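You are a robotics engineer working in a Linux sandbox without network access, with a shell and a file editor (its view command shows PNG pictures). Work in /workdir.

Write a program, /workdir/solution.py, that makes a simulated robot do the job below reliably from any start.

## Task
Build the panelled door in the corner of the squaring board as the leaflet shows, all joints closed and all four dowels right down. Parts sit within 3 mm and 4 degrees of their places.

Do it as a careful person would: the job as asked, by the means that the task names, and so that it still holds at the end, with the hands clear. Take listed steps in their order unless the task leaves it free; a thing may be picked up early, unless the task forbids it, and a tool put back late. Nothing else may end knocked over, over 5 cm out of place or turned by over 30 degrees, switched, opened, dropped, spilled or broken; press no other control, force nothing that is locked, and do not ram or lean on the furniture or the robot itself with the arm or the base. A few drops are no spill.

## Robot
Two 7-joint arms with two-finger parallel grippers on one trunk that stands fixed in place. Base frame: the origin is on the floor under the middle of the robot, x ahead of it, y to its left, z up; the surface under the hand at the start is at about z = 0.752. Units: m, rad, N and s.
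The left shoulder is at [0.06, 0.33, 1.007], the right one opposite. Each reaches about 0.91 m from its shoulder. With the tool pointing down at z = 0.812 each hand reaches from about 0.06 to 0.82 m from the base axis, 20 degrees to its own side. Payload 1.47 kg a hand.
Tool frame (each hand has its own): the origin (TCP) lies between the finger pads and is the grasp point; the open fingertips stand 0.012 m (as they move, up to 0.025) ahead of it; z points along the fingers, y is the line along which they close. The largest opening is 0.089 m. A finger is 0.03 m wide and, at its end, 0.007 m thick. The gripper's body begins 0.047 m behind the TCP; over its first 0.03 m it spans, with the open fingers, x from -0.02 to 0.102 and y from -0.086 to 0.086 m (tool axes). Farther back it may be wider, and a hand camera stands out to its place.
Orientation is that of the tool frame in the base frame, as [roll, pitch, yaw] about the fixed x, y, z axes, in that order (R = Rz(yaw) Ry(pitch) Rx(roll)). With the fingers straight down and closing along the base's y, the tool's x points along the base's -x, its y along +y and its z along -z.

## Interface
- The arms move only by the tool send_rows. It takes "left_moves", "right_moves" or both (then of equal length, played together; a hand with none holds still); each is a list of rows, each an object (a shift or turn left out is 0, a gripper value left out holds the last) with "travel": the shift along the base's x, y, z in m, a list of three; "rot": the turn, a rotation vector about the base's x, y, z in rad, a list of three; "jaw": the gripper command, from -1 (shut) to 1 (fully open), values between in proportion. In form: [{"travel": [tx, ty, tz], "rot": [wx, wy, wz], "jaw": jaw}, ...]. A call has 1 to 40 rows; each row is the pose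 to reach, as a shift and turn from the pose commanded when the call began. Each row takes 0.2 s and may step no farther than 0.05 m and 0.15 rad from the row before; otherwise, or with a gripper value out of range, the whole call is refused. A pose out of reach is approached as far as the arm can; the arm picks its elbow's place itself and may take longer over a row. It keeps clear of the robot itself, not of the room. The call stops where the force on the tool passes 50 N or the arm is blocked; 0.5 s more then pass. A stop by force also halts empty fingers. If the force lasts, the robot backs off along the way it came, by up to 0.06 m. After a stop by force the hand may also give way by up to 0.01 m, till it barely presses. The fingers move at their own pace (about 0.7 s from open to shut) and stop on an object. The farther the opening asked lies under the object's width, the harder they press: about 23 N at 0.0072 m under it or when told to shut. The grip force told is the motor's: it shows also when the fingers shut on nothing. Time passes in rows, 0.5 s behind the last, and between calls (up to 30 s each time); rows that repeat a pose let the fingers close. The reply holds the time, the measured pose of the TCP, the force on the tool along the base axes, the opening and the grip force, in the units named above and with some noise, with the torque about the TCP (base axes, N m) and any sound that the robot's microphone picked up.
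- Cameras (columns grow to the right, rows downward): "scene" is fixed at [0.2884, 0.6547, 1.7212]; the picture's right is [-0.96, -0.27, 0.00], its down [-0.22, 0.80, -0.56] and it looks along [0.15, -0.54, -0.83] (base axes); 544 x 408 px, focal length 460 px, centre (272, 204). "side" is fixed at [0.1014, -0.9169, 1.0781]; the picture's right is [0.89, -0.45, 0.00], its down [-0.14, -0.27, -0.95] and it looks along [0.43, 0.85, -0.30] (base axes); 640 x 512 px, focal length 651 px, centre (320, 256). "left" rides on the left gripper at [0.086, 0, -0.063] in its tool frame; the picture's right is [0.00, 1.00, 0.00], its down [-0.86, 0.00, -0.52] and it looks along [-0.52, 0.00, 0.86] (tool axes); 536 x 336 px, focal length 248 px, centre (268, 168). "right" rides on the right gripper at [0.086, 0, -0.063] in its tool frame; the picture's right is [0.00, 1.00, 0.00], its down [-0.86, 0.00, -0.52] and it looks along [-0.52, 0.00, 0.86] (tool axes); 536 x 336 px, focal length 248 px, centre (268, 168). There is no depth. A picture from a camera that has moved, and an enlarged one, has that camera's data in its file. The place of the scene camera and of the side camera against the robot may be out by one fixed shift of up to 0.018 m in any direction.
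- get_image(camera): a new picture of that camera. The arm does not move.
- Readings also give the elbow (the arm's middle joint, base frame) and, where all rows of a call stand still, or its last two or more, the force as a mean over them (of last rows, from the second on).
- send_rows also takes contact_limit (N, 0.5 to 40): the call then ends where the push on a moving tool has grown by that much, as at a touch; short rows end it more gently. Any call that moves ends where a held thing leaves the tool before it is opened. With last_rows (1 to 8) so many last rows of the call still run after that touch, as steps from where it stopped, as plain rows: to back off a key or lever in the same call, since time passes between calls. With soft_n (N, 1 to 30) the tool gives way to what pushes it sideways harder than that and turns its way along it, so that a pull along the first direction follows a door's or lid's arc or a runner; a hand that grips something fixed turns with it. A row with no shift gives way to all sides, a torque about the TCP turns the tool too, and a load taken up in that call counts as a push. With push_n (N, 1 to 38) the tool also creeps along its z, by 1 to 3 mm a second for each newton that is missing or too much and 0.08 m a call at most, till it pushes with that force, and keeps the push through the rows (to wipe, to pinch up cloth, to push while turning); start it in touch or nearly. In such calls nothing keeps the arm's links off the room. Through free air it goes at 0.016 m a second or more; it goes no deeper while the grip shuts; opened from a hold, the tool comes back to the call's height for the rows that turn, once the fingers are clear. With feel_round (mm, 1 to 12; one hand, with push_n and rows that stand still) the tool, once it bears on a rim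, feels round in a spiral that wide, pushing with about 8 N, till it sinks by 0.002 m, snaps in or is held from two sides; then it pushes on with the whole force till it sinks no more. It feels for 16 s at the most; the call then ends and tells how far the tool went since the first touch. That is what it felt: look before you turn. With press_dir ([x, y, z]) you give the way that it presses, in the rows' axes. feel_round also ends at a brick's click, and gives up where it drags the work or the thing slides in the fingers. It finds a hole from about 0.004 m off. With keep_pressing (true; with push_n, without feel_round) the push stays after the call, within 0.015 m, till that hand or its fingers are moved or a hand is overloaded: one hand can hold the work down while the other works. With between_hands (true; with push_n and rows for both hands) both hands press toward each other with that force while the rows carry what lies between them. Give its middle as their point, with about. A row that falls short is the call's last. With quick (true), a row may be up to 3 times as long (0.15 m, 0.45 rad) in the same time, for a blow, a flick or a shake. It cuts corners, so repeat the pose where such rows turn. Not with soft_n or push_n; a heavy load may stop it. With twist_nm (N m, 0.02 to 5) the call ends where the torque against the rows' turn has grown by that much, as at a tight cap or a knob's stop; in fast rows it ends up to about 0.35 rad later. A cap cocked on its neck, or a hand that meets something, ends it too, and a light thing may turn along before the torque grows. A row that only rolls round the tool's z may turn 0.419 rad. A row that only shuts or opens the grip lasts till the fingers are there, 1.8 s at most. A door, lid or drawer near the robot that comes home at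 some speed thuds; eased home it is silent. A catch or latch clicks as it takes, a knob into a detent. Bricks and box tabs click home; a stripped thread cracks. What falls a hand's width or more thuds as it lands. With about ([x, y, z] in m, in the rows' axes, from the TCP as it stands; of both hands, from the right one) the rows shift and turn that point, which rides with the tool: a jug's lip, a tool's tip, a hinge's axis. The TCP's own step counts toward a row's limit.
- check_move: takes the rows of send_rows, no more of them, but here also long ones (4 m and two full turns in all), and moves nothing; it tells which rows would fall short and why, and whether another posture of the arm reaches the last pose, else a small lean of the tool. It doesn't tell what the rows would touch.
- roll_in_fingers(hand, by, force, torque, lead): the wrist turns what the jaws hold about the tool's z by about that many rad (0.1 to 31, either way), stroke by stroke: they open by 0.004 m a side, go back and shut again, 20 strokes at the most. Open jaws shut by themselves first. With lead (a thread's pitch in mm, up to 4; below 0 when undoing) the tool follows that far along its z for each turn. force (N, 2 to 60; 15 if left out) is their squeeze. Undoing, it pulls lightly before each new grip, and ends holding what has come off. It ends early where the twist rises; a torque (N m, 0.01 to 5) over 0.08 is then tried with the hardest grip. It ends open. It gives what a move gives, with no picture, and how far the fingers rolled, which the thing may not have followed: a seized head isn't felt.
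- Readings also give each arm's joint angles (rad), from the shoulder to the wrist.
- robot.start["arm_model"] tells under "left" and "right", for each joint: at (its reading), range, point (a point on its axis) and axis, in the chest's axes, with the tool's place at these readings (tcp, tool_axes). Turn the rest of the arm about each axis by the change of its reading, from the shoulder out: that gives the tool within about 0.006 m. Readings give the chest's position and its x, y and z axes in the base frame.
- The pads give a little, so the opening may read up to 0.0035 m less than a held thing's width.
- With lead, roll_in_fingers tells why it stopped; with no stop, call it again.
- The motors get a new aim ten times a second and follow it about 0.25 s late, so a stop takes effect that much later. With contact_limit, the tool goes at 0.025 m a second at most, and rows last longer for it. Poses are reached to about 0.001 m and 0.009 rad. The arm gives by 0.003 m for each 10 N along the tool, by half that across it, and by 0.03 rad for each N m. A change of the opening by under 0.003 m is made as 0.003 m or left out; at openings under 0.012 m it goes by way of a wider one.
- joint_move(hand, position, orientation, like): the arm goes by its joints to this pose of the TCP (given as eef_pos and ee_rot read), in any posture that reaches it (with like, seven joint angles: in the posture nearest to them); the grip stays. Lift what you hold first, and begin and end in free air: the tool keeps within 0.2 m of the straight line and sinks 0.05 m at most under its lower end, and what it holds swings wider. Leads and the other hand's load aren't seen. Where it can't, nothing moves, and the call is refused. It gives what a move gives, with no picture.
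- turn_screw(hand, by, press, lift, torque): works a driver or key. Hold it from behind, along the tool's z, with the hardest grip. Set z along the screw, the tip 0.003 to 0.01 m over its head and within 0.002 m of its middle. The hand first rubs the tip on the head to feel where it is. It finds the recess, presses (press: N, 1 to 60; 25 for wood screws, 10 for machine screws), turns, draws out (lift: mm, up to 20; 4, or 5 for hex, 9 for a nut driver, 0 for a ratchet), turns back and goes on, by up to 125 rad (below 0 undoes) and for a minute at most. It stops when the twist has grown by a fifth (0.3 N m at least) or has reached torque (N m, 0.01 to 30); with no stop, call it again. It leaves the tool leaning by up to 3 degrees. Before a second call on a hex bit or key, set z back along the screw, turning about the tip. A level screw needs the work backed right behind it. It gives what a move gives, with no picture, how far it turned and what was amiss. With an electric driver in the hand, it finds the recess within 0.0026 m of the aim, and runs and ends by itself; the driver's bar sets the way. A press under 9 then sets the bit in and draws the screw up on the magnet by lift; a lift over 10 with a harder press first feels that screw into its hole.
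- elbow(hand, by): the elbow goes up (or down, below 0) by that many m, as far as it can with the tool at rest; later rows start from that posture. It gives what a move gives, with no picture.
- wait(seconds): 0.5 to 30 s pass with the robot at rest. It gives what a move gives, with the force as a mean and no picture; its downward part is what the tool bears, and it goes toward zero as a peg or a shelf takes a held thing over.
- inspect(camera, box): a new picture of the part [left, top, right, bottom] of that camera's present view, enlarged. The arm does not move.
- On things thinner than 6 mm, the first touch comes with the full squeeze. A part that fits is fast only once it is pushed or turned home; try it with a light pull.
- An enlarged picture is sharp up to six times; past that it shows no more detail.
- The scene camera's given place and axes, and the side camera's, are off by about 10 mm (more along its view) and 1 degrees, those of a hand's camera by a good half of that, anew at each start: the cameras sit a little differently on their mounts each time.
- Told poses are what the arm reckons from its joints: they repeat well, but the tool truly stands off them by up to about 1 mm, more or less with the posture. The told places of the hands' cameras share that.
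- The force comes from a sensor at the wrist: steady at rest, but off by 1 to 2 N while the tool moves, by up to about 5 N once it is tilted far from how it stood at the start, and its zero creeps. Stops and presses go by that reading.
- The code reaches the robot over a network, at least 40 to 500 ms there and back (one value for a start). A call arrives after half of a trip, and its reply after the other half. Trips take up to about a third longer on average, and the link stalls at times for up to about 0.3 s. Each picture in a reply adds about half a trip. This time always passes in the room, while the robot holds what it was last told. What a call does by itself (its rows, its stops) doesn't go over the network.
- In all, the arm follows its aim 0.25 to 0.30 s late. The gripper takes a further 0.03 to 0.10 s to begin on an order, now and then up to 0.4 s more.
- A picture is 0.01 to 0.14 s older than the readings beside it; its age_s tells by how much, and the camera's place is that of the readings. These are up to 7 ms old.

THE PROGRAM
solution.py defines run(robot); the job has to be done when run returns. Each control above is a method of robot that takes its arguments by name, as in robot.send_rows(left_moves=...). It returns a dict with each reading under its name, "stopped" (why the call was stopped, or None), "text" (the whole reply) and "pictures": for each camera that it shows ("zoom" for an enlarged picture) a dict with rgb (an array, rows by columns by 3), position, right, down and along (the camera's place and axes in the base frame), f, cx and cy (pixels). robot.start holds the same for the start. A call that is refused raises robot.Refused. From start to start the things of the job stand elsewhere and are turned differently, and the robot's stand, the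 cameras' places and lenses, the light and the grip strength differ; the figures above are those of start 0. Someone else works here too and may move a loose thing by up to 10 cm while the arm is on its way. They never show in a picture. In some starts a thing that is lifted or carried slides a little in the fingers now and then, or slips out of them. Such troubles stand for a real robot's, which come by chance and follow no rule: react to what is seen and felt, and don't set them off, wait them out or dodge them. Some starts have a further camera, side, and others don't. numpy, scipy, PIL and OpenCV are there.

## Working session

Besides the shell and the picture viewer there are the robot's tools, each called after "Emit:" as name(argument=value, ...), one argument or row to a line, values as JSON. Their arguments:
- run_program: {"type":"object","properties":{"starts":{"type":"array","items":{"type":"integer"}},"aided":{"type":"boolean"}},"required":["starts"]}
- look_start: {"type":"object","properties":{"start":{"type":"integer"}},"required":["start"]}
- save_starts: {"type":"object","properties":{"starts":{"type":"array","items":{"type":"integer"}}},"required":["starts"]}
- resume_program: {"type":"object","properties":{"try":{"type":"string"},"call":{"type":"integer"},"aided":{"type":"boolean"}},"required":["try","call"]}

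Start 0 reads:
time_s: 0.0
left_eef_pos: [0.3375, 0.6186, 1.0031]
left_ee_rot: [3.142, 0.0, -3.14]
left_force: [0.0, 0.0, 0.0]
left_moment: [0.0, 0.0, 0.0]
left_grip_width: 0.0887
left_finger_force: 0.2
left_joint angles: [-0.745, -0.253, -0.054, 2.201, -0.014, 1.196, 2.349]
left_elbow: [0.0409, 0.3169, 1.304]
right_eef_pos: [0.4461, -0.1233, 1.0263]
right_ee_rot: [-3.142, 0.0, 3.142]
right_force: [0.0, 0.0, 0.0]
right_moment: [0.0, 0.0, 0.0]
right_grip_width: 0.0887
right_finger_force: 0.0
right_joint angles: [0.742, -0.14, -0.234, 2.018, -0.035, 1.26, -2.621]
right_elbow: [0.0751, -0.333, 1.304]
chest position: [0.0001, -0.0, 1.0071]
chest axes: [[1.0, 0.0, 0.0], [0.0, 1.0, 0.0], [0.0, 0.0, 1.0]]
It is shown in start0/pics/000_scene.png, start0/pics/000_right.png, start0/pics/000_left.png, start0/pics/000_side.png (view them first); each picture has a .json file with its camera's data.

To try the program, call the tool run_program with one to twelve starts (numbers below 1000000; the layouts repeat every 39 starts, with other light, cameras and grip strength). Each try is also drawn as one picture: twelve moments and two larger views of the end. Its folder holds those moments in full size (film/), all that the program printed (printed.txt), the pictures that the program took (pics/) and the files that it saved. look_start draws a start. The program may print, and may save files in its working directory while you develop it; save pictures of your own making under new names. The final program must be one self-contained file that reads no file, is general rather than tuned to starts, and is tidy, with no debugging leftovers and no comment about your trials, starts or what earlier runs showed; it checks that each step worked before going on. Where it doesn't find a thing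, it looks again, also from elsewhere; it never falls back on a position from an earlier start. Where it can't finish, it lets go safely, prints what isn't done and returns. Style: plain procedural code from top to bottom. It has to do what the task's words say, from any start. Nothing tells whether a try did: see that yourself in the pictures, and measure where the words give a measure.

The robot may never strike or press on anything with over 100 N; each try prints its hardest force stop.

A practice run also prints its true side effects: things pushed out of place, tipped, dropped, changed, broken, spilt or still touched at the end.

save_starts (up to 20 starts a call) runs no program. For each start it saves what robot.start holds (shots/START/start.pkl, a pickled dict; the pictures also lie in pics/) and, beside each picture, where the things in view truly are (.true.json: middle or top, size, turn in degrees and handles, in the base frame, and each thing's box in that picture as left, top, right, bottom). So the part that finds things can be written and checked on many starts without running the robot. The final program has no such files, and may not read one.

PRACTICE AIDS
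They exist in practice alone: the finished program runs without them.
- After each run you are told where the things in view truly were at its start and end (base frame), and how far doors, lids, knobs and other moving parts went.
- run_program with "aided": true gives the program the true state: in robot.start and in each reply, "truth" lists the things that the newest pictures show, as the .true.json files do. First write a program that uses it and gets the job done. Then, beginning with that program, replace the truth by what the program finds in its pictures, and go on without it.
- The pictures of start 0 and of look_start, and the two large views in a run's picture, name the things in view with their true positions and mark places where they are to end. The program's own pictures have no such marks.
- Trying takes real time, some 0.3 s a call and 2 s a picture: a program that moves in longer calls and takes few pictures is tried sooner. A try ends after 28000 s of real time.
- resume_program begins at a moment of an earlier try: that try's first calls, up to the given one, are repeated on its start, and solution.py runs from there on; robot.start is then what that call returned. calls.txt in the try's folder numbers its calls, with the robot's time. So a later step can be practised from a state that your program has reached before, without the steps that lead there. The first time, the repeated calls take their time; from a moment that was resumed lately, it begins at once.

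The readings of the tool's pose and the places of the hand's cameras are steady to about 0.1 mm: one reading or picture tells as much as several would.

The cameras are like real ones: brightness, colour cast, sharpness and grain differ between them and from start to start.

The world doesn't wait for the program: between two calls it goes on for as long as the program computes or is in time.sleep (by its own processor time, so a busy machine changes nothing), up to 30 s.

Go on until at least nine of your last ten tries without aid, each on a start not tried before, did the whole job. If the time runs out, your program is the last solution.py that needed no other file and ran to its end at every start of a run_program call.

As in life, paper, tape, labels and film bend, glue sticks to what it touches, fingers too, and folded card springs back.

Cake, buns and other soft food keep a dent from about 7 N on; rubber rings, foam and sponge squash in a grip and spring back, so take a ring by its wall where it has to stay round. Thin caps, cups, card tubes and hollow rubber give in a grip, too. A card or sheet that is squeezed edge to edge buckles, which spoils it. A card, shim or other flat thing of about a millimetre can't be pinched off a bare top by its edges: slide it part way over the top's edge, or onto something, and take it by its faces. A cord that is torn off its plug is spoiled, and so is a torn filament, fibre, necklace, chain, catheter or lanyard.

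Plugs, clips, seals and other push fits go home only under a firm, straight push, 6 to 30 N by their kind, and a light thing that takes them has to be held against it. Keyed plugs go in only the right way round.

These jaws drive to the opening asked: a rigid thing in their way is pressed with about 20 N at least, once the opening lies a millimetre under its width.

```bash
cd /workdir; ls -laR . | head -50; for f in start0/pics/*.json; do echo $f; cat $f; echo; done; nproc; free -g; python3 -V
```

```text
.:
total 16
drwxr-xr-x  4 agent agent 4096 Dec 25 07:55 .
drwxr-xr-x 22 root  root  4096 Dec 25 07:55 ..
drwxr-xr-x  2 agent agent 4096 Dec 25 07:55 pics
drwxr-xr-x  3 agent agent 4096 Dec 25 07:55 start0

./pics:
total 8
drwxr-xr-x 2 agent agent 4096 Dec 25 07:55 .
drwxr-xr-x 4 agent agent 4096 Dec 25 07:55 ..

./start0:
total 12
drwxr-xr-x 3 agent agent 4096 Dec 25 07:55 .
drwxr-xr-x 4 agent agent 4096 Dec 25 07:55 ..
drwxr-xr-x 2 agent agent 4096 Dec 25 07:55 pics

./start0/pics:
total 1356
drwxr-xr-x 2 agent agent   4096 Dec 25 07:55 .
drwxr-xr-x 3 agent agent   4096 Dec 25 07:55 ..
-rw-r--r-- 1 agent agent    194 Jan  1  1970 000_left.json
-rw-r--r-- 1 agent agent 203606 Jan  1  1970 000_left.png
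-rw-r--r-- 1 agent agent    196 Jan  1  1970 000_right.json
-rw-r--r-- 1 agent agent 296020 Jan  1  1970 000_right.png
-rw-r--r-- 1 agent agent    198 Jan  1  1970 000_scene.json
-rw-r--r-- 1 agent agent 346051 Jan  1  1970 000_scene.png
-rw-r--r-- 1 agent agent    199 Jan  1  1970 000_side.json
-rw-r--r-- 1 agent agent 509087 Jan  1  1970 000_side.png
start0/pics/000_left.json
{"position": [0.2509, 0.6184, 1.0669], "right": [-0.0017, 1.0, 0.0006], "down": [0.8566, 0.0012, 0.5159], "along": [0.5159, 0.0014, -0.8566], "f": 247.9, "cx": 268.0, "cy": 168.0, "age_s": 0.04}
start0/pics/000_right.json
{"position": [0.3605, -0.1232, 1.0897], "right": [-0.0011, 1.0, 0.0009], "down": [0.8561, 0.0004, 0.5167], "along": [0.5167, 0.0013, -0.8561], "f": 247.9, "cx": 268.0, "cy": 168.0, "age_s": 0.034}
start0/pics/000_scene.json
{"position": [0.2884, 0.6547, 1.7212], "right": [-0.963, -0.2695, 0.0], "down": [-0.2241, 0.8006, -0.5557], "along": [0.1498, -0.5351, -0.8314], "f": 459.5, "cx": 272.0, "cy": 204.0, "age_s": 0.034}
start0/pics/000_side.json
{"position": [0.1014, -0.9169, 1.0781], "right": [0.8916, -0.4529, 0.0], "down": [-0.1354, -0.2665, -0.9543], "along": [0.4322, 0.8508, -0.2989], "f": 650.7, "cx": 320.0, "cy": 256.0, "age_s": 0.036}
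2
               total        used        free      shared  buff/cache   available
Mem:               3           0           3           0           0           3
Swap:              0           0           0
Python 3.13.15
```

View /workdir/start0/pics/000_scene.png

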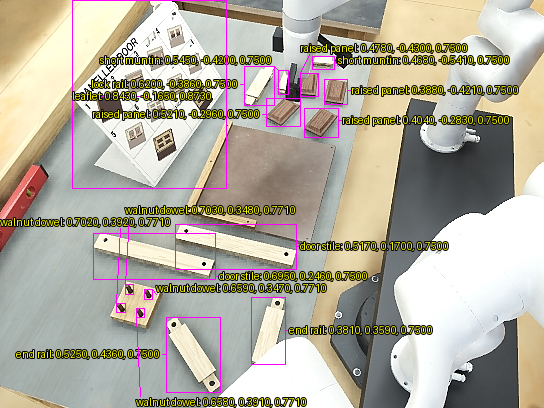

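View /workdir/start0/pics/000_right.png

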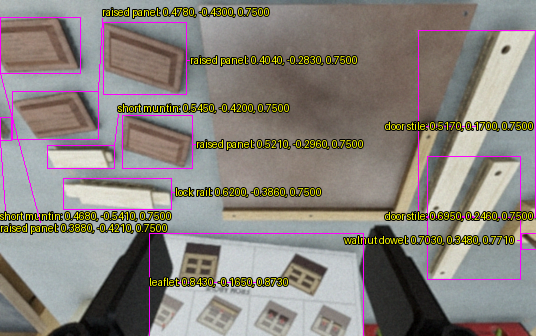

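View /workdir/start0/pics/000_left.png

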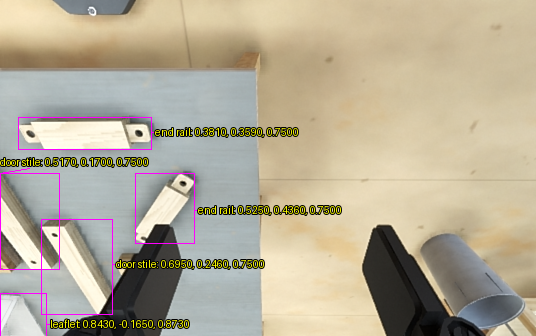

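View /workdir/start0/pics/000_side.png

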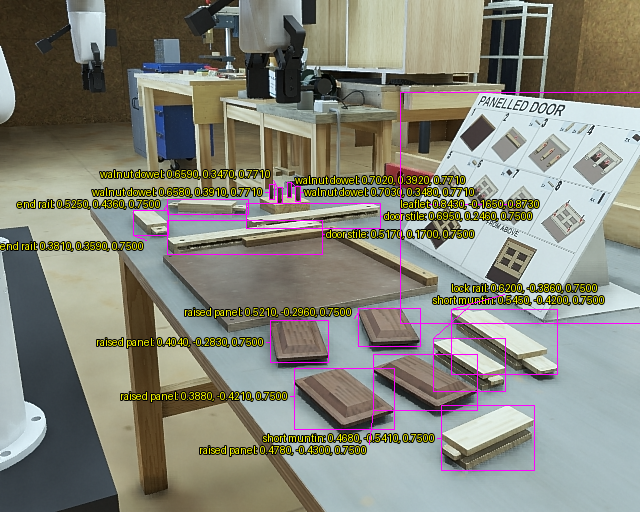

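Emit:
save_starts(
  starts=[0,1,2,3,4,5,6,7,8,9,10,11,12,13,14,15,16,17,18,19],
)

```text
shots/0: start.pkl, pics/000_scene.true.json, pics/000_right.true.json, pics/000_left.true.json, pics/000_side.true.json
shots/1: start.pkl, pics/000_scene.true.json, pics/000_right.true.json, pics/000_left.true.json, pics/000_side.true.json
shots/2: start.pkl, pics/000_scene.true.json, pics/000_right.true.json, pics/000_left.true.json, pics/000_side.true.json
shots/3: start.pkl, pics/000_scene.true.json, pics/000_right.true.json, pics/000_left.true.json, pics/000_side.true.json
shots/4: start.pkl, pics/000_scene.true.json, pics/000_right.true.json, pics/000_left.true.json, pics/000_side.true.json
shots/5: start.pkl, pics/000_scene.true.json, pics/000_right.true.json, pics/000_left.true.json, pics/000_side.true.json
shots/6: start.pkl, pics/000_scene.true.json, pics/000_right.true.json, pics/000_left.true.json, pics/000_side.true.json
shots/7: start.pkl, pics/000_scene.true.json, pics/000_right.true.json, pics/000_left.true.json, pics/000_side.true.json
shots/8: start.pkl, pics/000_scene.true.json, pics/000_right.true.json, pics/000_left.true.json, pics/000_side.true.json
shots/9: start.pkl, pics/000_scene.true.json, pics/000_right.true.json, pics/000_left.true.json, pics/000_side.true.json
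shots/10: start.pkl, pics/000_scene.true.json, pics/000_right.true.json, pics/000_left.true.json, pics/000_side.true.json
shots/11: start.pkl, pics/000_scene.true.json, pics/000_right.true.json, pics/000_left.true.json, pics/000_side.true.json
shots/12: start.pkl, pics/000_scene.true.json, pics/000_right.true.json, pics/000_left.true.json, pics/000_side.true.json
shots/13: start.pkl, pics/000_scene.true.json, pics/000_right.true.json, pics/000_left.true.json, pics/000_side.true.json
shots/14: start.pkl, pics/000_scene.true.json, pics/000_right.true.json, pics/000_left.true.json, pics/000_side.true.json
shots/15: start.pkl, pics/000_scene.true.json, pics/000_right.true.json, pics/000_left.true.json, pics/000_side.true.json
shots/16: start.pkl, pics/000_scene.true.json, pics/000_right.true.json, pics/000_left.true.json, pics/000_side.true.json
shots/17: start.pkl, pics/000_scene.true.json, pics/000_right.true.json, pics/000_left.true.json, pics/000_side.true.json
shots/18: start.pkl, pics/000_scene.true.json, pics/000_right.true.json, pics/000_left.true.json, pics/000_side.true.json
shots/19: start.pkl, pics/000_scene.true.json, pics/000_right.true.json, pics/000_left.true.json, pics/000_side.true.json
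```

```bash
cd /workdir; cat > solution.py <<'E'
import numpy as np
from PIL import Image
def run(robot):
    s=robot.start
    print({k:(v if k not in('pictures',) else list(v)) for k,v in s.items()})
    r=robot.inspect(camera="side",box=[400,80,640,330])
    print(r['text'])
    print(r.keys())
    r=robot.inspect(camera="side",box=[440,90,560,190])
    r=robot.inspect(camera="side",box=[520,100,640,200])
    r=robot.inspect(camera="side",box=[420,150,540,250])
    r=robot.inspect(camera="side",box=[500,170,620,290])
    r=robot.inspect(camera="side",box=[260,290,440,440])
    r=robot.inspect(camera="side",box=[400,290,580,480])
    r=robot.inspect(camera="side",box=[120,170,400,280])
    r=robot.inspect(camera="scene",box=[70,0,230,190])
E
```

```text
(no output)
```

Emit:
run_program(
  starts=[0],
  aided=true,
)

```text
start 0: the program ran to its end; ended at 1 s after 9 calls; force stops 0; side effects: none; picture: runs/002_start0/film.png
truly, at the start (base frame, m): door stile middle [0.517, 0.17, 0.75], turned 1.0 degrees; end rail middle [0.525, 0.436, 0.75], turned 53.0 degrees; short muntin middle [0.468, -0.541, 0.75], turned -173.0 degrees; raised panel middle [0.521, -0.296, 0.75], turned -111.0 degrees; raised panel middle [0.404, -0.283, 0.75], turned -108.0 degrees; door stile middle [0.695, 0.246, 0.75], turned 1.0 degrees; end rail middle [0.381, 0.359, 0.75], turned 1.0 degrees; short muntin middle [0.545, -0.42, 0.75], turned -90.0 degrees; raised panel middle [0.478, -0.43, 0.75], turned -82.0 degrees; raised panel middle [0.388, -0.421, 0.75], turned -88.0 degrees; lock rail middle [0.62, -0.386, 0.75], turned -6.0 degrees; walnut dowel middle [0.658, 0.391, 0.771], turned -89.0 degrees; walnut dowel middle [0.702, 0.392,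 0.771], turned -89.0 degrees; walnut dowel middle [0.659, 0.347, 0.771], turned -89.0 degrees; walnut dowel middle [0.703, 0.348, 0.771], turned -89.0 degrees; leaflet middle [0.843, -0.165, 0.873], turned -98.0 degrees
truly, at the end (base frame, m): door stile middle [0.517, 0.17, 0.75], turned 1.0 degrees; end rail middle [0.525, 0.436, 0.75], turned 53.0 degrees; short muntin middle [0.468, -0.541, 0.75], turned -173.0 degrees; raised panel middle [0.521, -0.296, 0.75], turned -111.0 degrees; raised panel middle [0.404, -0.283, 0.75], turned -108.0 degrees; door stile middle [0.695, 0.246, 0.75], turned 1.0 degrees; end rail middle [0.381, 0.359, 0.75], turned 1.0 degrees; short muntin middle [0.545, -0.42, 0.75], turned -90.0 degrees; raised panel middle [0.478, -0.43, 0.75], turned -82.0 degrees; raised panel middle [0.388, -0.421, 0.75], turned -88.0 degrees; lock rail middle [0.62, -0.386, 0.75], turned -6.0 degrees; walnut dowel middle [0.658, 0.391, 0.771], turned -89.0 degrees; walnut dowel middle [0.702, 0.392, 0.771], turned -89.0 degrees; walnut dowel middle [0.659, 0.347, 0.771], turned -89.0 degrees; walnut dowel middle [0.703, 0.348, 0.771], turned -89.0 degrees; leaflet middle [0.843, -0.165, 0.873], turned -98.0 degrees
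0.76]}, {'name': 'walnut dowel', 'centre': [0.658, 0.391, 0.771], 'size': [0.01, 0.01, 0.05], 'yaw': -89.0, 'tilt': 0, 'foot_top_z': [0.746, 0.796]}, {'name': 'walnut dowel', 'centre': [0.702, 0.392, 0.771], 'size': [0.01, 0.01, 0.05], 'yaw': -89.0, 'tilt': 0, 'foot_top_z': [0.746, 0.796]}, {'name': 'walnut dowel', 'centre': [0.659, 0.347, 0.771], 'size': [0.01, 0.01, 0.05], 'yaw': -89.0, 'tilt': 0, 'foot_top_z': [0.746, 0.796]}, {'name': 'walnut dowel', 'centre': [0.703, 0.348, 0.771], 'size': [0.01, 0.01, 0.05], 'yaw': -89.0, 'tilt': 0, 'foot_top_z': [0.746, 0.796]}, {'name': 'leaflet', 'centre': [0.843, -0.165, 0.873], 'size': [0.42, 0.193, 0.265], 'yaw': -98.0, 'tilt': 0, 'foot_top_z': [0.74, 1.005]}], 'pictures': ['scene', 'right', 'left', 'side'], 'arm_model': {'left': {'at': [-0.74508, -0.25342, -0.05463, 2.20034, -0.01449, 1.1952, 2.34991], 'range': [[-3.05433, 3.05433], [-2.02458, 2.05949], [-3.05433, 3.05433], [-0.05236, 3.15905], [-3.05433, 3.05433], [-1.65806, 3.10669], [-3.05433, 3.05433]], 'point': [[0.06, 0.33, 0.0], [0.06, 0.33, 0.0], [0.006, 0.2802, 0.2836], [0.0414, 0.3167, 0.2968], [0.2842, 0.5646, 0.243], [0.2842, 0.5646, 0.243], [0.3375, 0.6187, 0.1459]], 'axis': [[0.0, 0.0, -1.0], [-0.678, 0.735, 0.0], [0.1843, 0.17, -0.9681], [-0.7159, 0.6981, -0.0137], [-0.6529, -0.6623, 0.3676], [-0.7122, 0.702, -0.0002], [0.0004, 0.0007, 1.0]], 'slides': [False, False, False, False, False, False, False], 'tcp': [0.3374, 0.6186, -0.0039], 'tool_axes': [[-1.0, -0.0009, 0.0004], [-0.0009, 1.0, -0.0007], [-0.0004, -0.0007, -1.0]]}, 'right': {'at': [0.74176, -0.1405, -0.2344, 2.01847, -0.03438, 1.25978, -2.62148], 'range': [[-3.05433, 3.05433], [-2.02458, 2.05949], [-3.05433, 3.05433], [-0.05236, 3.15905], [-3.05433, 3.05433], [-1.65806, 3.10669], [-3.05433, 3.05433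]], 'point': [[0.06, -0.33, 0.0], [0.06, -0.33, 0.0], [0.0298, -0.3577, 0.2901], [0.0753, -0.3325, 0.2973], [0.3801, -0.161, 0.2663], [0.3801, -0.161, 0.2663], [0.4461, -0.1233, 0.1693]], 'axis': [[0.0, 0.0, 1.0], [-0.6756, 0.7373, 0.0], [-0.1032, -0.0946, 0.9902], [-0.4876, 0.8725, 0.0325], [0.8262, 0.4731, -0.3058], [-0.497, 0.8678, -0.0002], [0.0003, -0.0001, -1.0]], 'slides': [False, False, False, False, False, False, False], 'tcp': [0.4462, -0.1233, 0.0195], 'tool_axes': [[-1.0, 0.0, -0.0003], [0.0, 1.0, -0.0001], [0.0003, -0.0001, -1.0]]}}}
2.05 times; it has an f, cx and cy of its own
dict_keys(['stopped', 'text', '2.05 times; it has an f, cx and cy of its own', 'truth', 'pictures'])
```

```bash
cd /workdir; ls -R runs | head -80; cat runs/002_start0/printed.txt | head -c 7000; echo; cat runs/002_start0/calls.txt; cat shots/0/pics/000_scene.true.json; ls shots/*/pics | grep -c side.png
```

```text
runs:
002_start0

runs/002_start0:
calls.txt
film
film.png
pics
printed.txt
solution.py

runs/002_start0/film:
00_0s.png
01_0s.png
02_0s.png
03_0s.png
04_0s.png
05_0s.png
06_1s.png
07_1s.png
08_1s.png
09_1s.png
10_1s.png
11_1s.png

runs/002_start0/pics:
000_left.json
000_left.png
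000_right.json
000_right.png
000_scene.json
000_scene.png
000_side.json
000_side.png
001_zoom.json
001_zoom.png
002_zoom.json
002_zoom.png
003_zoom.json
003_zoom.png
004_zoom.json
004_zoom.png
005_zoom.json
005_zoom.png
006_zoom.json
006_zoom.png
007_zoom.json
007_zoom.png
008_zoom.json
008_zoom.png
009_zoom.json
009_zoom.png
{'stopped': None, 'text': 'time_s: 0.0\nleft_eef_pos: [0.3375, 0.6186, 1.0031]\nleft_ee_rot: [3.142, 0.0, -3.14]\nleft_force: [0.0, 0.0, 0.0]\nleft_moment: [0.0, 0.0, 0.0]\nleft_grip_width: 0.0887\nleft_finger_force: 0.2\nleft_joint angles: [-0.745, -0.253, -0.054, 2.201, -0.014, 1.196, 2.349]\nleft_elbow: [0.0409, 0.3169, 1.304]\nright_eef_pos: [0.4461, -0.1233, 1.0263]\nright_ee_rot: [-3.142, 0.0, 3.142]\nright_force: [0.0, 0.0, 0.0]\nright_moment: [0.0, 0.0, 0.0]\nright_grip_width: 0.0887\nright_finger_force: 0.0\nright_joint angles: [0.742, -0.14, -0.234, 2.018, -0.035, 1.26, -2.621]\nright_elbow: [0.0751, -0.333, 1.304]\nchest position: [0.0001, -0.0, 1.0071]\nchest axes: [[1.0, 0.0, 0.0], [0.0, 1.0, 0.0], [0.0, 0.0, 1.0]]', 'time_s': 0.0, 'left_eef_pos': [0.3375, 0.6186, 1.0031], 'left_ee_rot': [3.142, 0.0, -3.14], 'left_force': [0.0, 0.0, 0.0], 'left_moment': [0.0, 0.0, 0.0], 'left_grip_width': 0.0887, 'left_finger_force': 0.2, 'left_joint angles': [-0.745, -0.253, -0.054, 2.201, -0.014, 1.196, 2.349], 'left_elbow': [0.0409, 0.3169, 1.304], 'right_eef_pos': [0.4461, -0.1233, 1.0263], 'right_ee_rot': [-3.142, 0.0, 3.142], 'right_force': [0.0, 0.0, 0.0], 'right_moment': [0.0, 0.0, 0.0], 'right_grip_width': 0.0887, 'right_finger_force': 0.0, 'right_joint angles': [0.742, -0.14, -0.234, 2.018, -0.035, 1.26, -2.621], 'right_elbow': [0.0751, -0.333, 1.304], 'chest position': [0.0001, -0.0, 1.0071], 'chest axes': [[1.0, 0.0, 0.0], [0.0, 1.0, 0.0], [0.0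, 0.0, 1.0]], 'truth': [{'name': 'door stile', 'centre': [0.517, 0.17, 0.75], 'size': [0.29, 0.04, 0.02], 'yaw': 1.0, 'tilt': 0, 'foot_top_z': [0.74, 0.76]}, {'name': 'end rail', 'centre': [0.525, 0.436, 0.75], 'size': [0.04, 0.178, 0.02], 'yaw': 53.0, 'tilt': 0, 'foot_top_z': [0.74, 0.76]}, {'name': 'short muntin', 'centre': [0.468, -0.541, 0.75], 'size': [0.097, 0.03, 0.02], 'yaw': -173.0, 'tilt': 0, 'foot_top_z': [0.74, 0.76]}, {'name': 'raised panel', 'centre': [0.521, -0.296, 0.75], 'size': [0.097, 0.058, 0.02], 'yaw': -111.0, 'tilt': 0, 'foot_top_z': [0.74, 0.76]}, {'name': 'raised panel', 'centre': [0.404, -0.283, 0.75], 'size': [0.097, 0.058, 0.02], 'yaw': -108.0, 'tilt': 0, 'foot_top_z': [0.74, 0.76]}, {'name': 'door stile', 'centre': [0.695, 0.246, 0.75], 'size': [0.29, 0.04, 0.02], 'yaw': 1.0, 'tilt': 0, 'foot_top_z': [0.74, 0.76]}, {'name': 'end rail', 'centre': [0.381, 0.359, 0.75], 'size': [0.04, 0.178, 0.02], 'yaw': 1.0, 'tilt': 0, 'foot_top_z': [0.74, 0.76]}, {'name': 'short muntin', 'centre': [0.545, -0.42, 0.75], 'size': [0.097, 0.03, 0.02], 'yaw': -90.0, 'tilt': 0, 'foot_top_z': [0.74, 0.76]}, {'name': 'raised panel', 'centre': [0.478, -0.43, 0.75], 'size': [0.097, 0.058, 0.02], 'yaw': -82.0, 'tilt': 0, 'foot_top_z': [0.74, 0.76]}, {'name': 'raised panel', 'centre': [0.388, -0.421, 0.75], 'size': [0.097, 0.058, 0.02], 'yaw': -88.0, 'tilt': 0, 'foot_top_z': [0.74, 0.76]}, {'name': 'lock rail', 'centre': [0.62, -0.386, 0.75], 'size': [0.04, 0.178, 0.02], 'yaw': -6.0, 'tilt': 0, 'foot_top_z': [0.74, 0.76]}, {'name': 'walnut dowel', 'centre': [0.658, 0.391, 0.771], 'size': [0.01, 0.01, 0.05], 'yaw': -89.0, 'tilt': 0, 'foot_top_z': [0.746, 0.796]}, {'name': 'walnut dowel', 'centre': [0.702, 0.392, 0.771], 'size': [0.01, 0.01, 0.05], 'yaw': -89.0, 'tilt': 0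, 'foot_top_z': [0.746, 0.796]}, {'name': 'walnut dowel', 'centre': [0.659, 0.347, 0.771], 'size': [0.01, 0.01, 0.05], 'yaw': -89.0, 'tilt': 0, 'foot_top_z': [0.746, 0.796]}, {'name': 'walnut dowel', 'centre': [0.703, 0.348, 0.771], 'size': [0.01, 0.01, 0.05], 'yaw': -89.0, 'tilt': 0, 'foot_top_z': [0.746, 0.796]}, {'name': 'leaflet', 'centre': [0.843, -0.165, 0.873], 'size': [0.42, 0.193, 0.265], 'yaw': -98.0, 'tilt': 0, 'foot_top_z': [0.74, 1.005]}], 'pictures': ['scene', 'right', 'left', 'side'], 'arm_model': {'left': {'at': [-0.74508, -0.25342, -0.05463, 2.20034, -0.01449, 1.1952, 2.34991], 'range': [[-3.05433, 3.05433], [-2.02458, 2.05949], [-3.05433, 3.05433], [-0.05236, 3.15905], [-3.05433, 3.05433], [-1.65806, 3.10669], [-3.05433, 3.05433]], 'point': [[0.06, 0.33, 0.0], [0.06, 0.33, 0.0], [0.006, 0.2802, 0.2836], [0.0414, 0.3167, 0.2968], [0.2842, 0.5646, 0.243], [0.2842, 0.5646, 0.243], [0.3375, 0.6187, 0.1459]], 'axis': [[0.0, 0.0, -1.0], [-0.678, 0.735, 0.0], [0.1843, 0.17, -0.9681], [-0.7159, 0.6981, -0.0137], [-0.6529, -0.6623, 0.3676], [-0.7122, 0.702, -0.0002], [0.0004, 0.0007, 1.0]], 'slides': [False, False, False, False, False, False, False], 'tcp': [0.3374, 0.6186, -0.0039], 'tool_axes': [[-1.0, -0.0009, 0.0004], [-0.0009, 1.0, -0.0007], [-0.0004, -0.0007, -1.0]]}, 'right': {'at': [0.74176, -0.1405, -0.2344, 2.01847, -0.03438, 1.25978, -2.62148], 'range': [[-3.05433, 3.05433], [-2.02458, 2.05949], [-3.05433, 3.05433], [-0.05236, 3.15905], [-3.05433, 3.05433], [-1.65806, 3.10669], [-3.05433, 3.05433]], 'point': [[0.06, -0.33, 0.0], [0.06, -0.33, 0.0], [0.0298, -0.3577, 0.2901], [0.0753, -0.3325, 0.2973], [0.3801, -0.161, 0.2663], [0.3801, -0.161, 0.2663], [0.4461, -0.1233, 0.1693]], 'axis': [[0.0, 0.0, 1.0], [-0.6756, 0.7373, 0.0], [-0.1032, -0.0946, 0.9902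], [-0.4876, 0.8725, 0.0325], [0.8262, 0.4731, -0.3058], [-0.497, 0.8678, -0.0002], [0.0003, -0.0001, -1.0]], 'slides': [False, False, False, False, False, False, False], 'tcp': [0.4462, -0.1233, 0.0195], 'tool_axes': [[-1.0, 0.0, -0.0003], [0.0, 1.0, -0.0001], [0.0003, -0.0001, -1.0]]}}}
2.05 times; it has an f, cx and cy of its own
dict_keys(['stopped', 'text', '2.05 times; it has an f, cx and cy of its own', 'truth', 'pictures'])

1 0.1 s inspect
2 0.2 s inspect
3 0.4 s inspect
4 0.5 s inspect
5 0.7 s inspect
6 0.8 s inspect
7 0.9 s inspect
8 1.1 s inspect
9 1.2 s inspect
{"time_s": 0.0, "things": [{"name": "door stile", "centre": [0.517, 0.17, 0.75], "size": [0.29, 0.04, 0.02], "yaw": 1.0, "tilt": 0, "foot_top_z": [0.74, 0.76], "box": [175, 224, 296, 269]}, {"name": "end rail", "centre": [0.525, 0.436, 0.75], "size": [0.04, 0.178, 0.02], "yaw": 53.0, "tilt": 0, "foot_top_z": [0.74, 0.76], "box": [166, 317, 220, 392]}, {"name": "short muntin", "centre": [0.468, -0.541, 0.75], "size": [0.097, 0.03, 0.02], "yaw": -173.0, "tilt": 0, "foot_top_z": [0.74, 0.76], "box": [312, 56, 334, 69]}, {"name": "raised panel", "centre": [0.521, -0.296, 0.75], "size": [0.097, 0.058, 0.02], "yaw": -111.0, "tilt": 0, "foot_top_z": [0.74, 0.76], "box": [266, 98, 300, 126]}, {"name": "raised panel", "centre": [0.404, -0.283, 0.75], "size": [0.097, 0.058, 0.02], "yaw": -108.0, "tilt": 0, "foot_top_z": [0.74, 0.76], "box": [304, 108, 338, 137]}, {"name": "door stile", "centre": [0.695, 0.246, 0.75], "size": [0.29, 0.04, 0.02], "yaw": 1.0, "tilt": 0, "foot_top_z": [0.74, 0.76], "box": [93, 233, 215, 279]}, {"name": "end rail", "centre": [0.381, 0.359, 0.75], "size": [0.04, 0.178, 0.02], "yaw": 1.0, "tilt": 0, "foot_top_z": [0.74, 0.76], "box": [251, 297, 285, 364]}, {"name": "short muntin", "centre":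 [0.545, -0.42, 0.75], "size": [0.097, 0.03, 0.02], "yaw": -90.0, "tilt": 0, "foot_top_z": [0.74, 0.76], "box": [278, 70, 288, 94]}, {"name": "raised panel", "centre": [0.478, -0.43, 0.75], "size": [0.097, 0.058, 0.02], "yaw": -82.0, "tilt": 0, "foot_top_z": [0.74, 0.76], "box": [300, 73, 318, 96]}, {"name": "raised panel", "centre": [0.388, -0.421, 0.75], "size": [0.097, 0.058, 0.02], "yaw": -88.0, "tilt": 0, "foot_top_z": [0.74, 0.76], "box": [324, 79, 347, 104]}, {"name": "lock rail", "centre": [0.62, -0.386, 0.75], "size": [0.04, 0.178, 0.02], "yaw": -6.0, "tilt": 0, "foot_top_z": [0.74, 0.76], "box": [244, 66, 274, 105]}, {"name": "walnut dowel", "centre": [0.658, 0.391, 0.771], "size": [0.01, 0.01, 0.05], "yaw": -89.0, "tilt": 0, "foot_top_z": [0.746, 0.796], "box": [136, 308, 144, 317]}, {"name": "walnut dowel", "centre": [0.702, 0.392, 0.771], "size": [0.01, 0.01, 0.05], "yaw": -89.0, "tilt": 0, "foot_top_z": [0.746, 0.796], "box": [116, 303, 125, 312]}, {"name": "walnut dowel", "centre": [0.659, 0.347, 0.771], "size": [0.01, 0.01, 0.05], "yaw": -89.0, "tilt": 0, "foot_top_z": [0.746, 0.796], "box": [144, 289, 152, 299]}, {"name": "walnut dowel", "centre": [0.703, 0.348, 0.771], "size": [0.01, 0.01, 0.05], "yaw": -89.0, "tilt": 0, "foot_top_z": [0.746, 0.796], "box": [125, 284, 133, 294]}, {"name": "leaflet", "centre": [0.843, -0.165, 0.873], "size": [0.42, 0.193, 0.265], "yaw": -98.0, "tilt": 0, "foot_top_z": [0.74, 1.005], "box": [72, 0, 226, 188]}]}20
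```

View /workdir/runs/002_start0/pics/001_zoom.png

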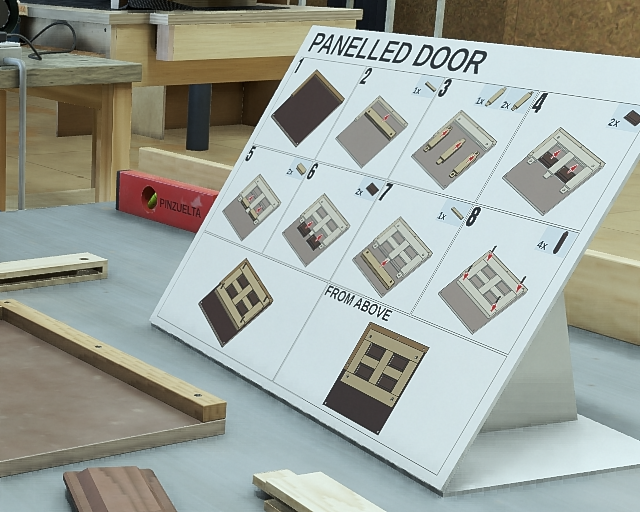

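View /workdir/runs/002_start0/pics/002_zoom.png

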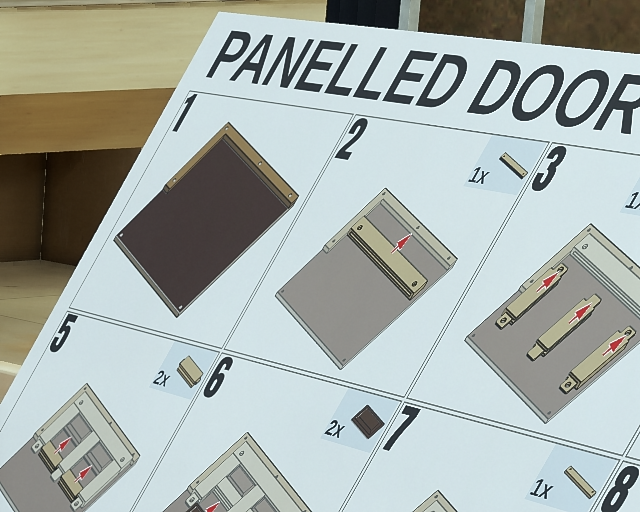

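View /workdir/runs/002_start0/pics/006_zoom.png

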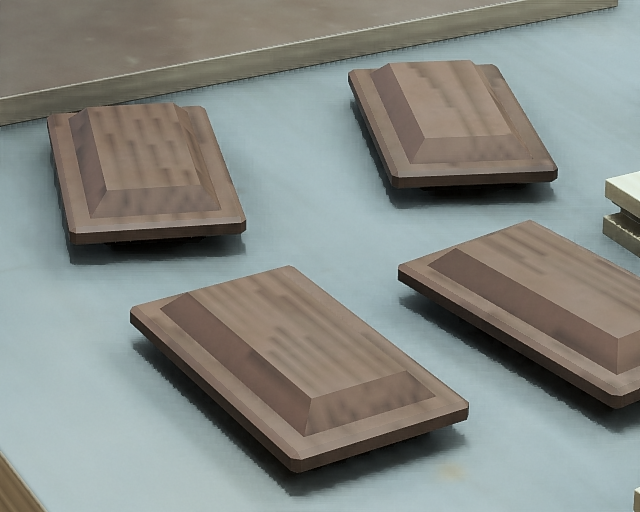

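View /workdir/runs/002_start0/pics/007_zoom.png

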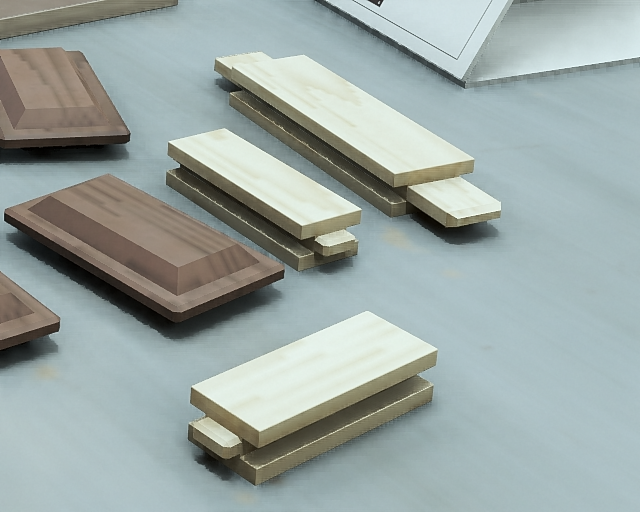

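View /workdir/runs/002_start0/pics/008_zoom.png

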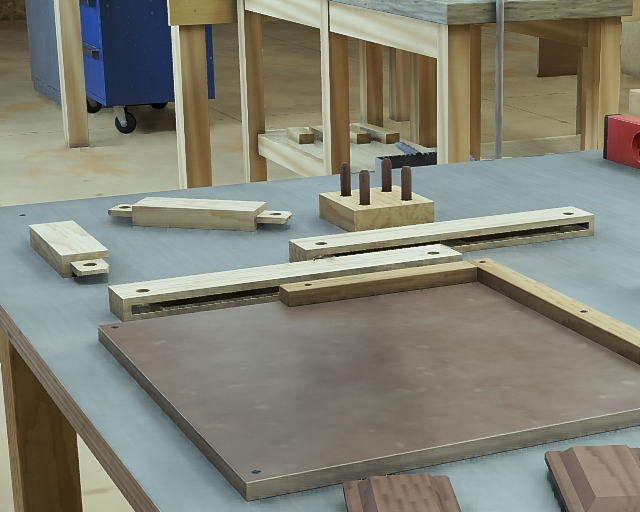

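View /workdir/runs/002_start0/film.png

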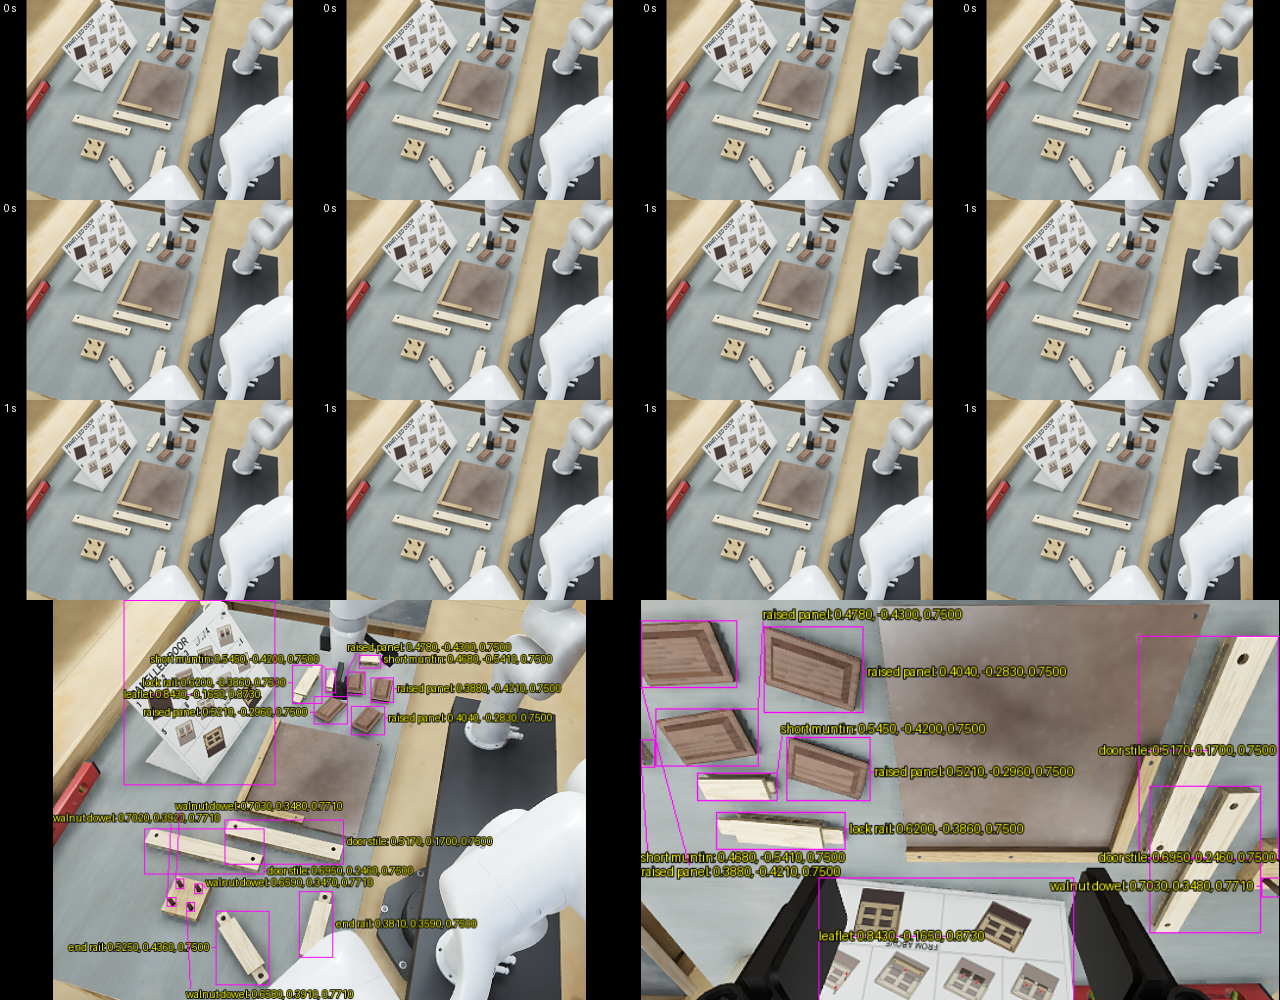

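```bash
cd /workdir; python3 - <<'E'
from PIL import Image
import pickle, json
ims=[Image.open(f'shots/{i}/pics/000_scene.png') for i in range(20)]
print([im.size for im in ims])
for k in range(2):
    W=Image.new('RGB',(544*3,408*3))
    for j in range(9):
        W.paste(ims[1+k*9+j],((j%3)*544,(j//3)*408))
    W.save(f'pics/m{k}.png')
import numpy as np
for i in range(20):
    s=pickle.load(open(f'shots/{i}/start.pkl','rb'))
    print(i,list(s['pictures']),s['left_eef_pos'],s['right_eef_pos'],s['chest position'],s['pictures']['scene']['position'],s['pictures']['scene']['f'],s['pictures']['left']['f'])
E
python3 -c "import cv2,scipy,numpy;print(cv2.__version__,scipy.__version__,numpy.__version__)"; pip list 2>/dev/null
```

```text
[(544, 408), (544, 408), (544, 408), (544, 408), (544, 408), (544, 408), (544, 408), (544, 408), (544, 408), (544, 408), (544, 408), (544, 408), (544, 408), (544, 408), (544, 408), (544, 408), (544, 408), (544, 408), (544, 408), (544, 408)]
0 ['scene', 'right', 'left', 'side'] [0.3375, 0.6186, 1.0031] [0.4461, -0.1233, 1.0263] [0.0001, -0.0, 1.0071] [0.2884 0.6547 1.7212] 459.5 247.9
1 ['scene', 'right', 'left', 'side'] [0.4932, 0.2044, 0.9977] [0.4435, -0.1332, 1.0142] [-0.0001, -0.0, 1.007] [ 1.3341 -0.2603  1.5917] 409.6 247.9
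2 ['scene', 'right', 'left', 'side'] [0.4804, 0.233, 0.9898] [0.3611, -0.152, 1.0831] [-0.0001, -0.0001, 1.007] [ 0.1594 -1.0092  1.7853] 560.5 247.9
3 ['scene', 'right', 'left', 'side'] [0.4468, 0.6726, 1.0329] [0.4193, -0.196, 1.0789] [0.0001, -0.0002, 1.0067] [0.4498 0.8384 1.6731] 500.4 247.9
4 ['scene', 'right', 'left', 'side'] [0.4192, 0.3311, 1.0121] [0.3791, -0.0977, 1.0811] [-0.0001, -0.0, 1.0069] [1.246  0.1964 1.6343] 405.5 247.9
5 ['scene', 'right', 'left', 'side'] [0.5812, 0.2744, 0.9947] [0.4523, -0.0971, 1.0084] [-0.0, 0.0, 1.0071] [ 1.161  -0.3493  1.5778] 444.8 247.9
6 ['scene', 'right', 'left', 'side'] [0.4513, 0.1029, 1.0431] [0.438, -0.2578, 1.0923] [-0.0, 0.0001, 1.007] [ 0.0834 -1.6357  1.7868] 560.5 247.9
7 ['scene', 'right', 'left', 'side'] [0.4525, 0.3415, 1.0086] [0.3875, -0.0557, 1.0546] [0.0001, 0.0001, 1.007] [0.0964 1.5084 1.789 ] 560.5 247.9
8 ['scene', 'right', 'left', 'side'] [0.4284, 0.1756, 1.0522] [0.4292, -0.1717, 1.0784] [-0.0001, -0.0, 1.0071] [ 1.1513 -0.0294  1.7373] 412.5 247.9
9 ['scene', 'right', 'left', 'side'] [0.3786, 0.2667, 1.0645] [0.4529, -0.096, 1.0083] [0.0, 0.0002, 1.007] [ 0.8244 -0.6411  1.6354] 344.0 247.9
10 ['scene', 'right', 'left', 'side'] [0.4425, 0.1348, 1.0258] [0.3994, -0.2337, 1.0924] [-0.0002, -0.0001, 1.007] [ 1.1402 -0.2009  1.678 ] 428.5 247.9
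11 ['scene', 'right', 'left', 'side'] [0.4399, 0.2537, 1.0809] [0.3637, -0.1447, 1.0809] [0.0001, -0.0, 1.007] [0.4198 0.7867 2.0388] 471.5 247.9
12 ['scene', 'right', 'left', 'side'] [0.4515, 0.1014, 1.0397] [0.3899, -0.2496, 1.0928] [0.0001, 0.0001, 1.0068] [0.3223 0.4198 1.7359] 395.7 247.9
13 ['scene', 'right', 'left', 'side'] [0.3182, 0.6362, 1.0816] [0.3781, -0.103, 1.0884] [0.0001, -0.0, 1.0071] [ 0.1962 -0.783   2.0329] 477.3 247.9
14 ['scene', 'right', 'left', 'side'] [0.3383, 0.6177, 1.0311] [0.475, -0.2083, 0.9866] [0.0001, -0.0001, 1.007] [ 0.1976 -0.8754  1.9615] 484.3 247.9
15 ['scene', 'right', 'left', 'side'] [0.4398, 0.1429, 1.0436] [0.4083, -0.2185, 1.0783] [-0.0001, 0.0, 1.007] [ 0.1841 -0.8733  1.5015] 488.9 247.9
16 ['scene', 'right', 'left', 'side'] [0.3915, 0.2465, 1.0926] [0.453, -0.0948, 1.01] [-0.0003, 0.0, 1.0071] [ 0.0542 -0.6475  1.9853] 549.6 247.9
17 ['scene', 'right', 'left', 'side'] [0.4756, 0.6359, 1.0212] [0.4196, -0.1947, 1.0727] [0.0, 0.0001, 1.0067] [ 0.1272 -0.8547  1.4473] 514.8 247.9
18 ['scene', 'right', 'left', 'side'] [0.4853, 0.4067, 0.9838] [0.3845, -0.073, 1.0851] [0.0001, -0.0002, 1.0069] [ 0.4741 -0.6749  1.5975] 391.8 247.9
19 ['scene', 'right', 'left', 'side'] [0.4143, 0.2056, 1.0623] [0.4373, -0.1516, 1.0687] [0.0001, 0.0001, 1.0069] [0.1419 0.5022 1.7485] 348.8 247.9
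4.12.0 1.16.1 2.3.5
```

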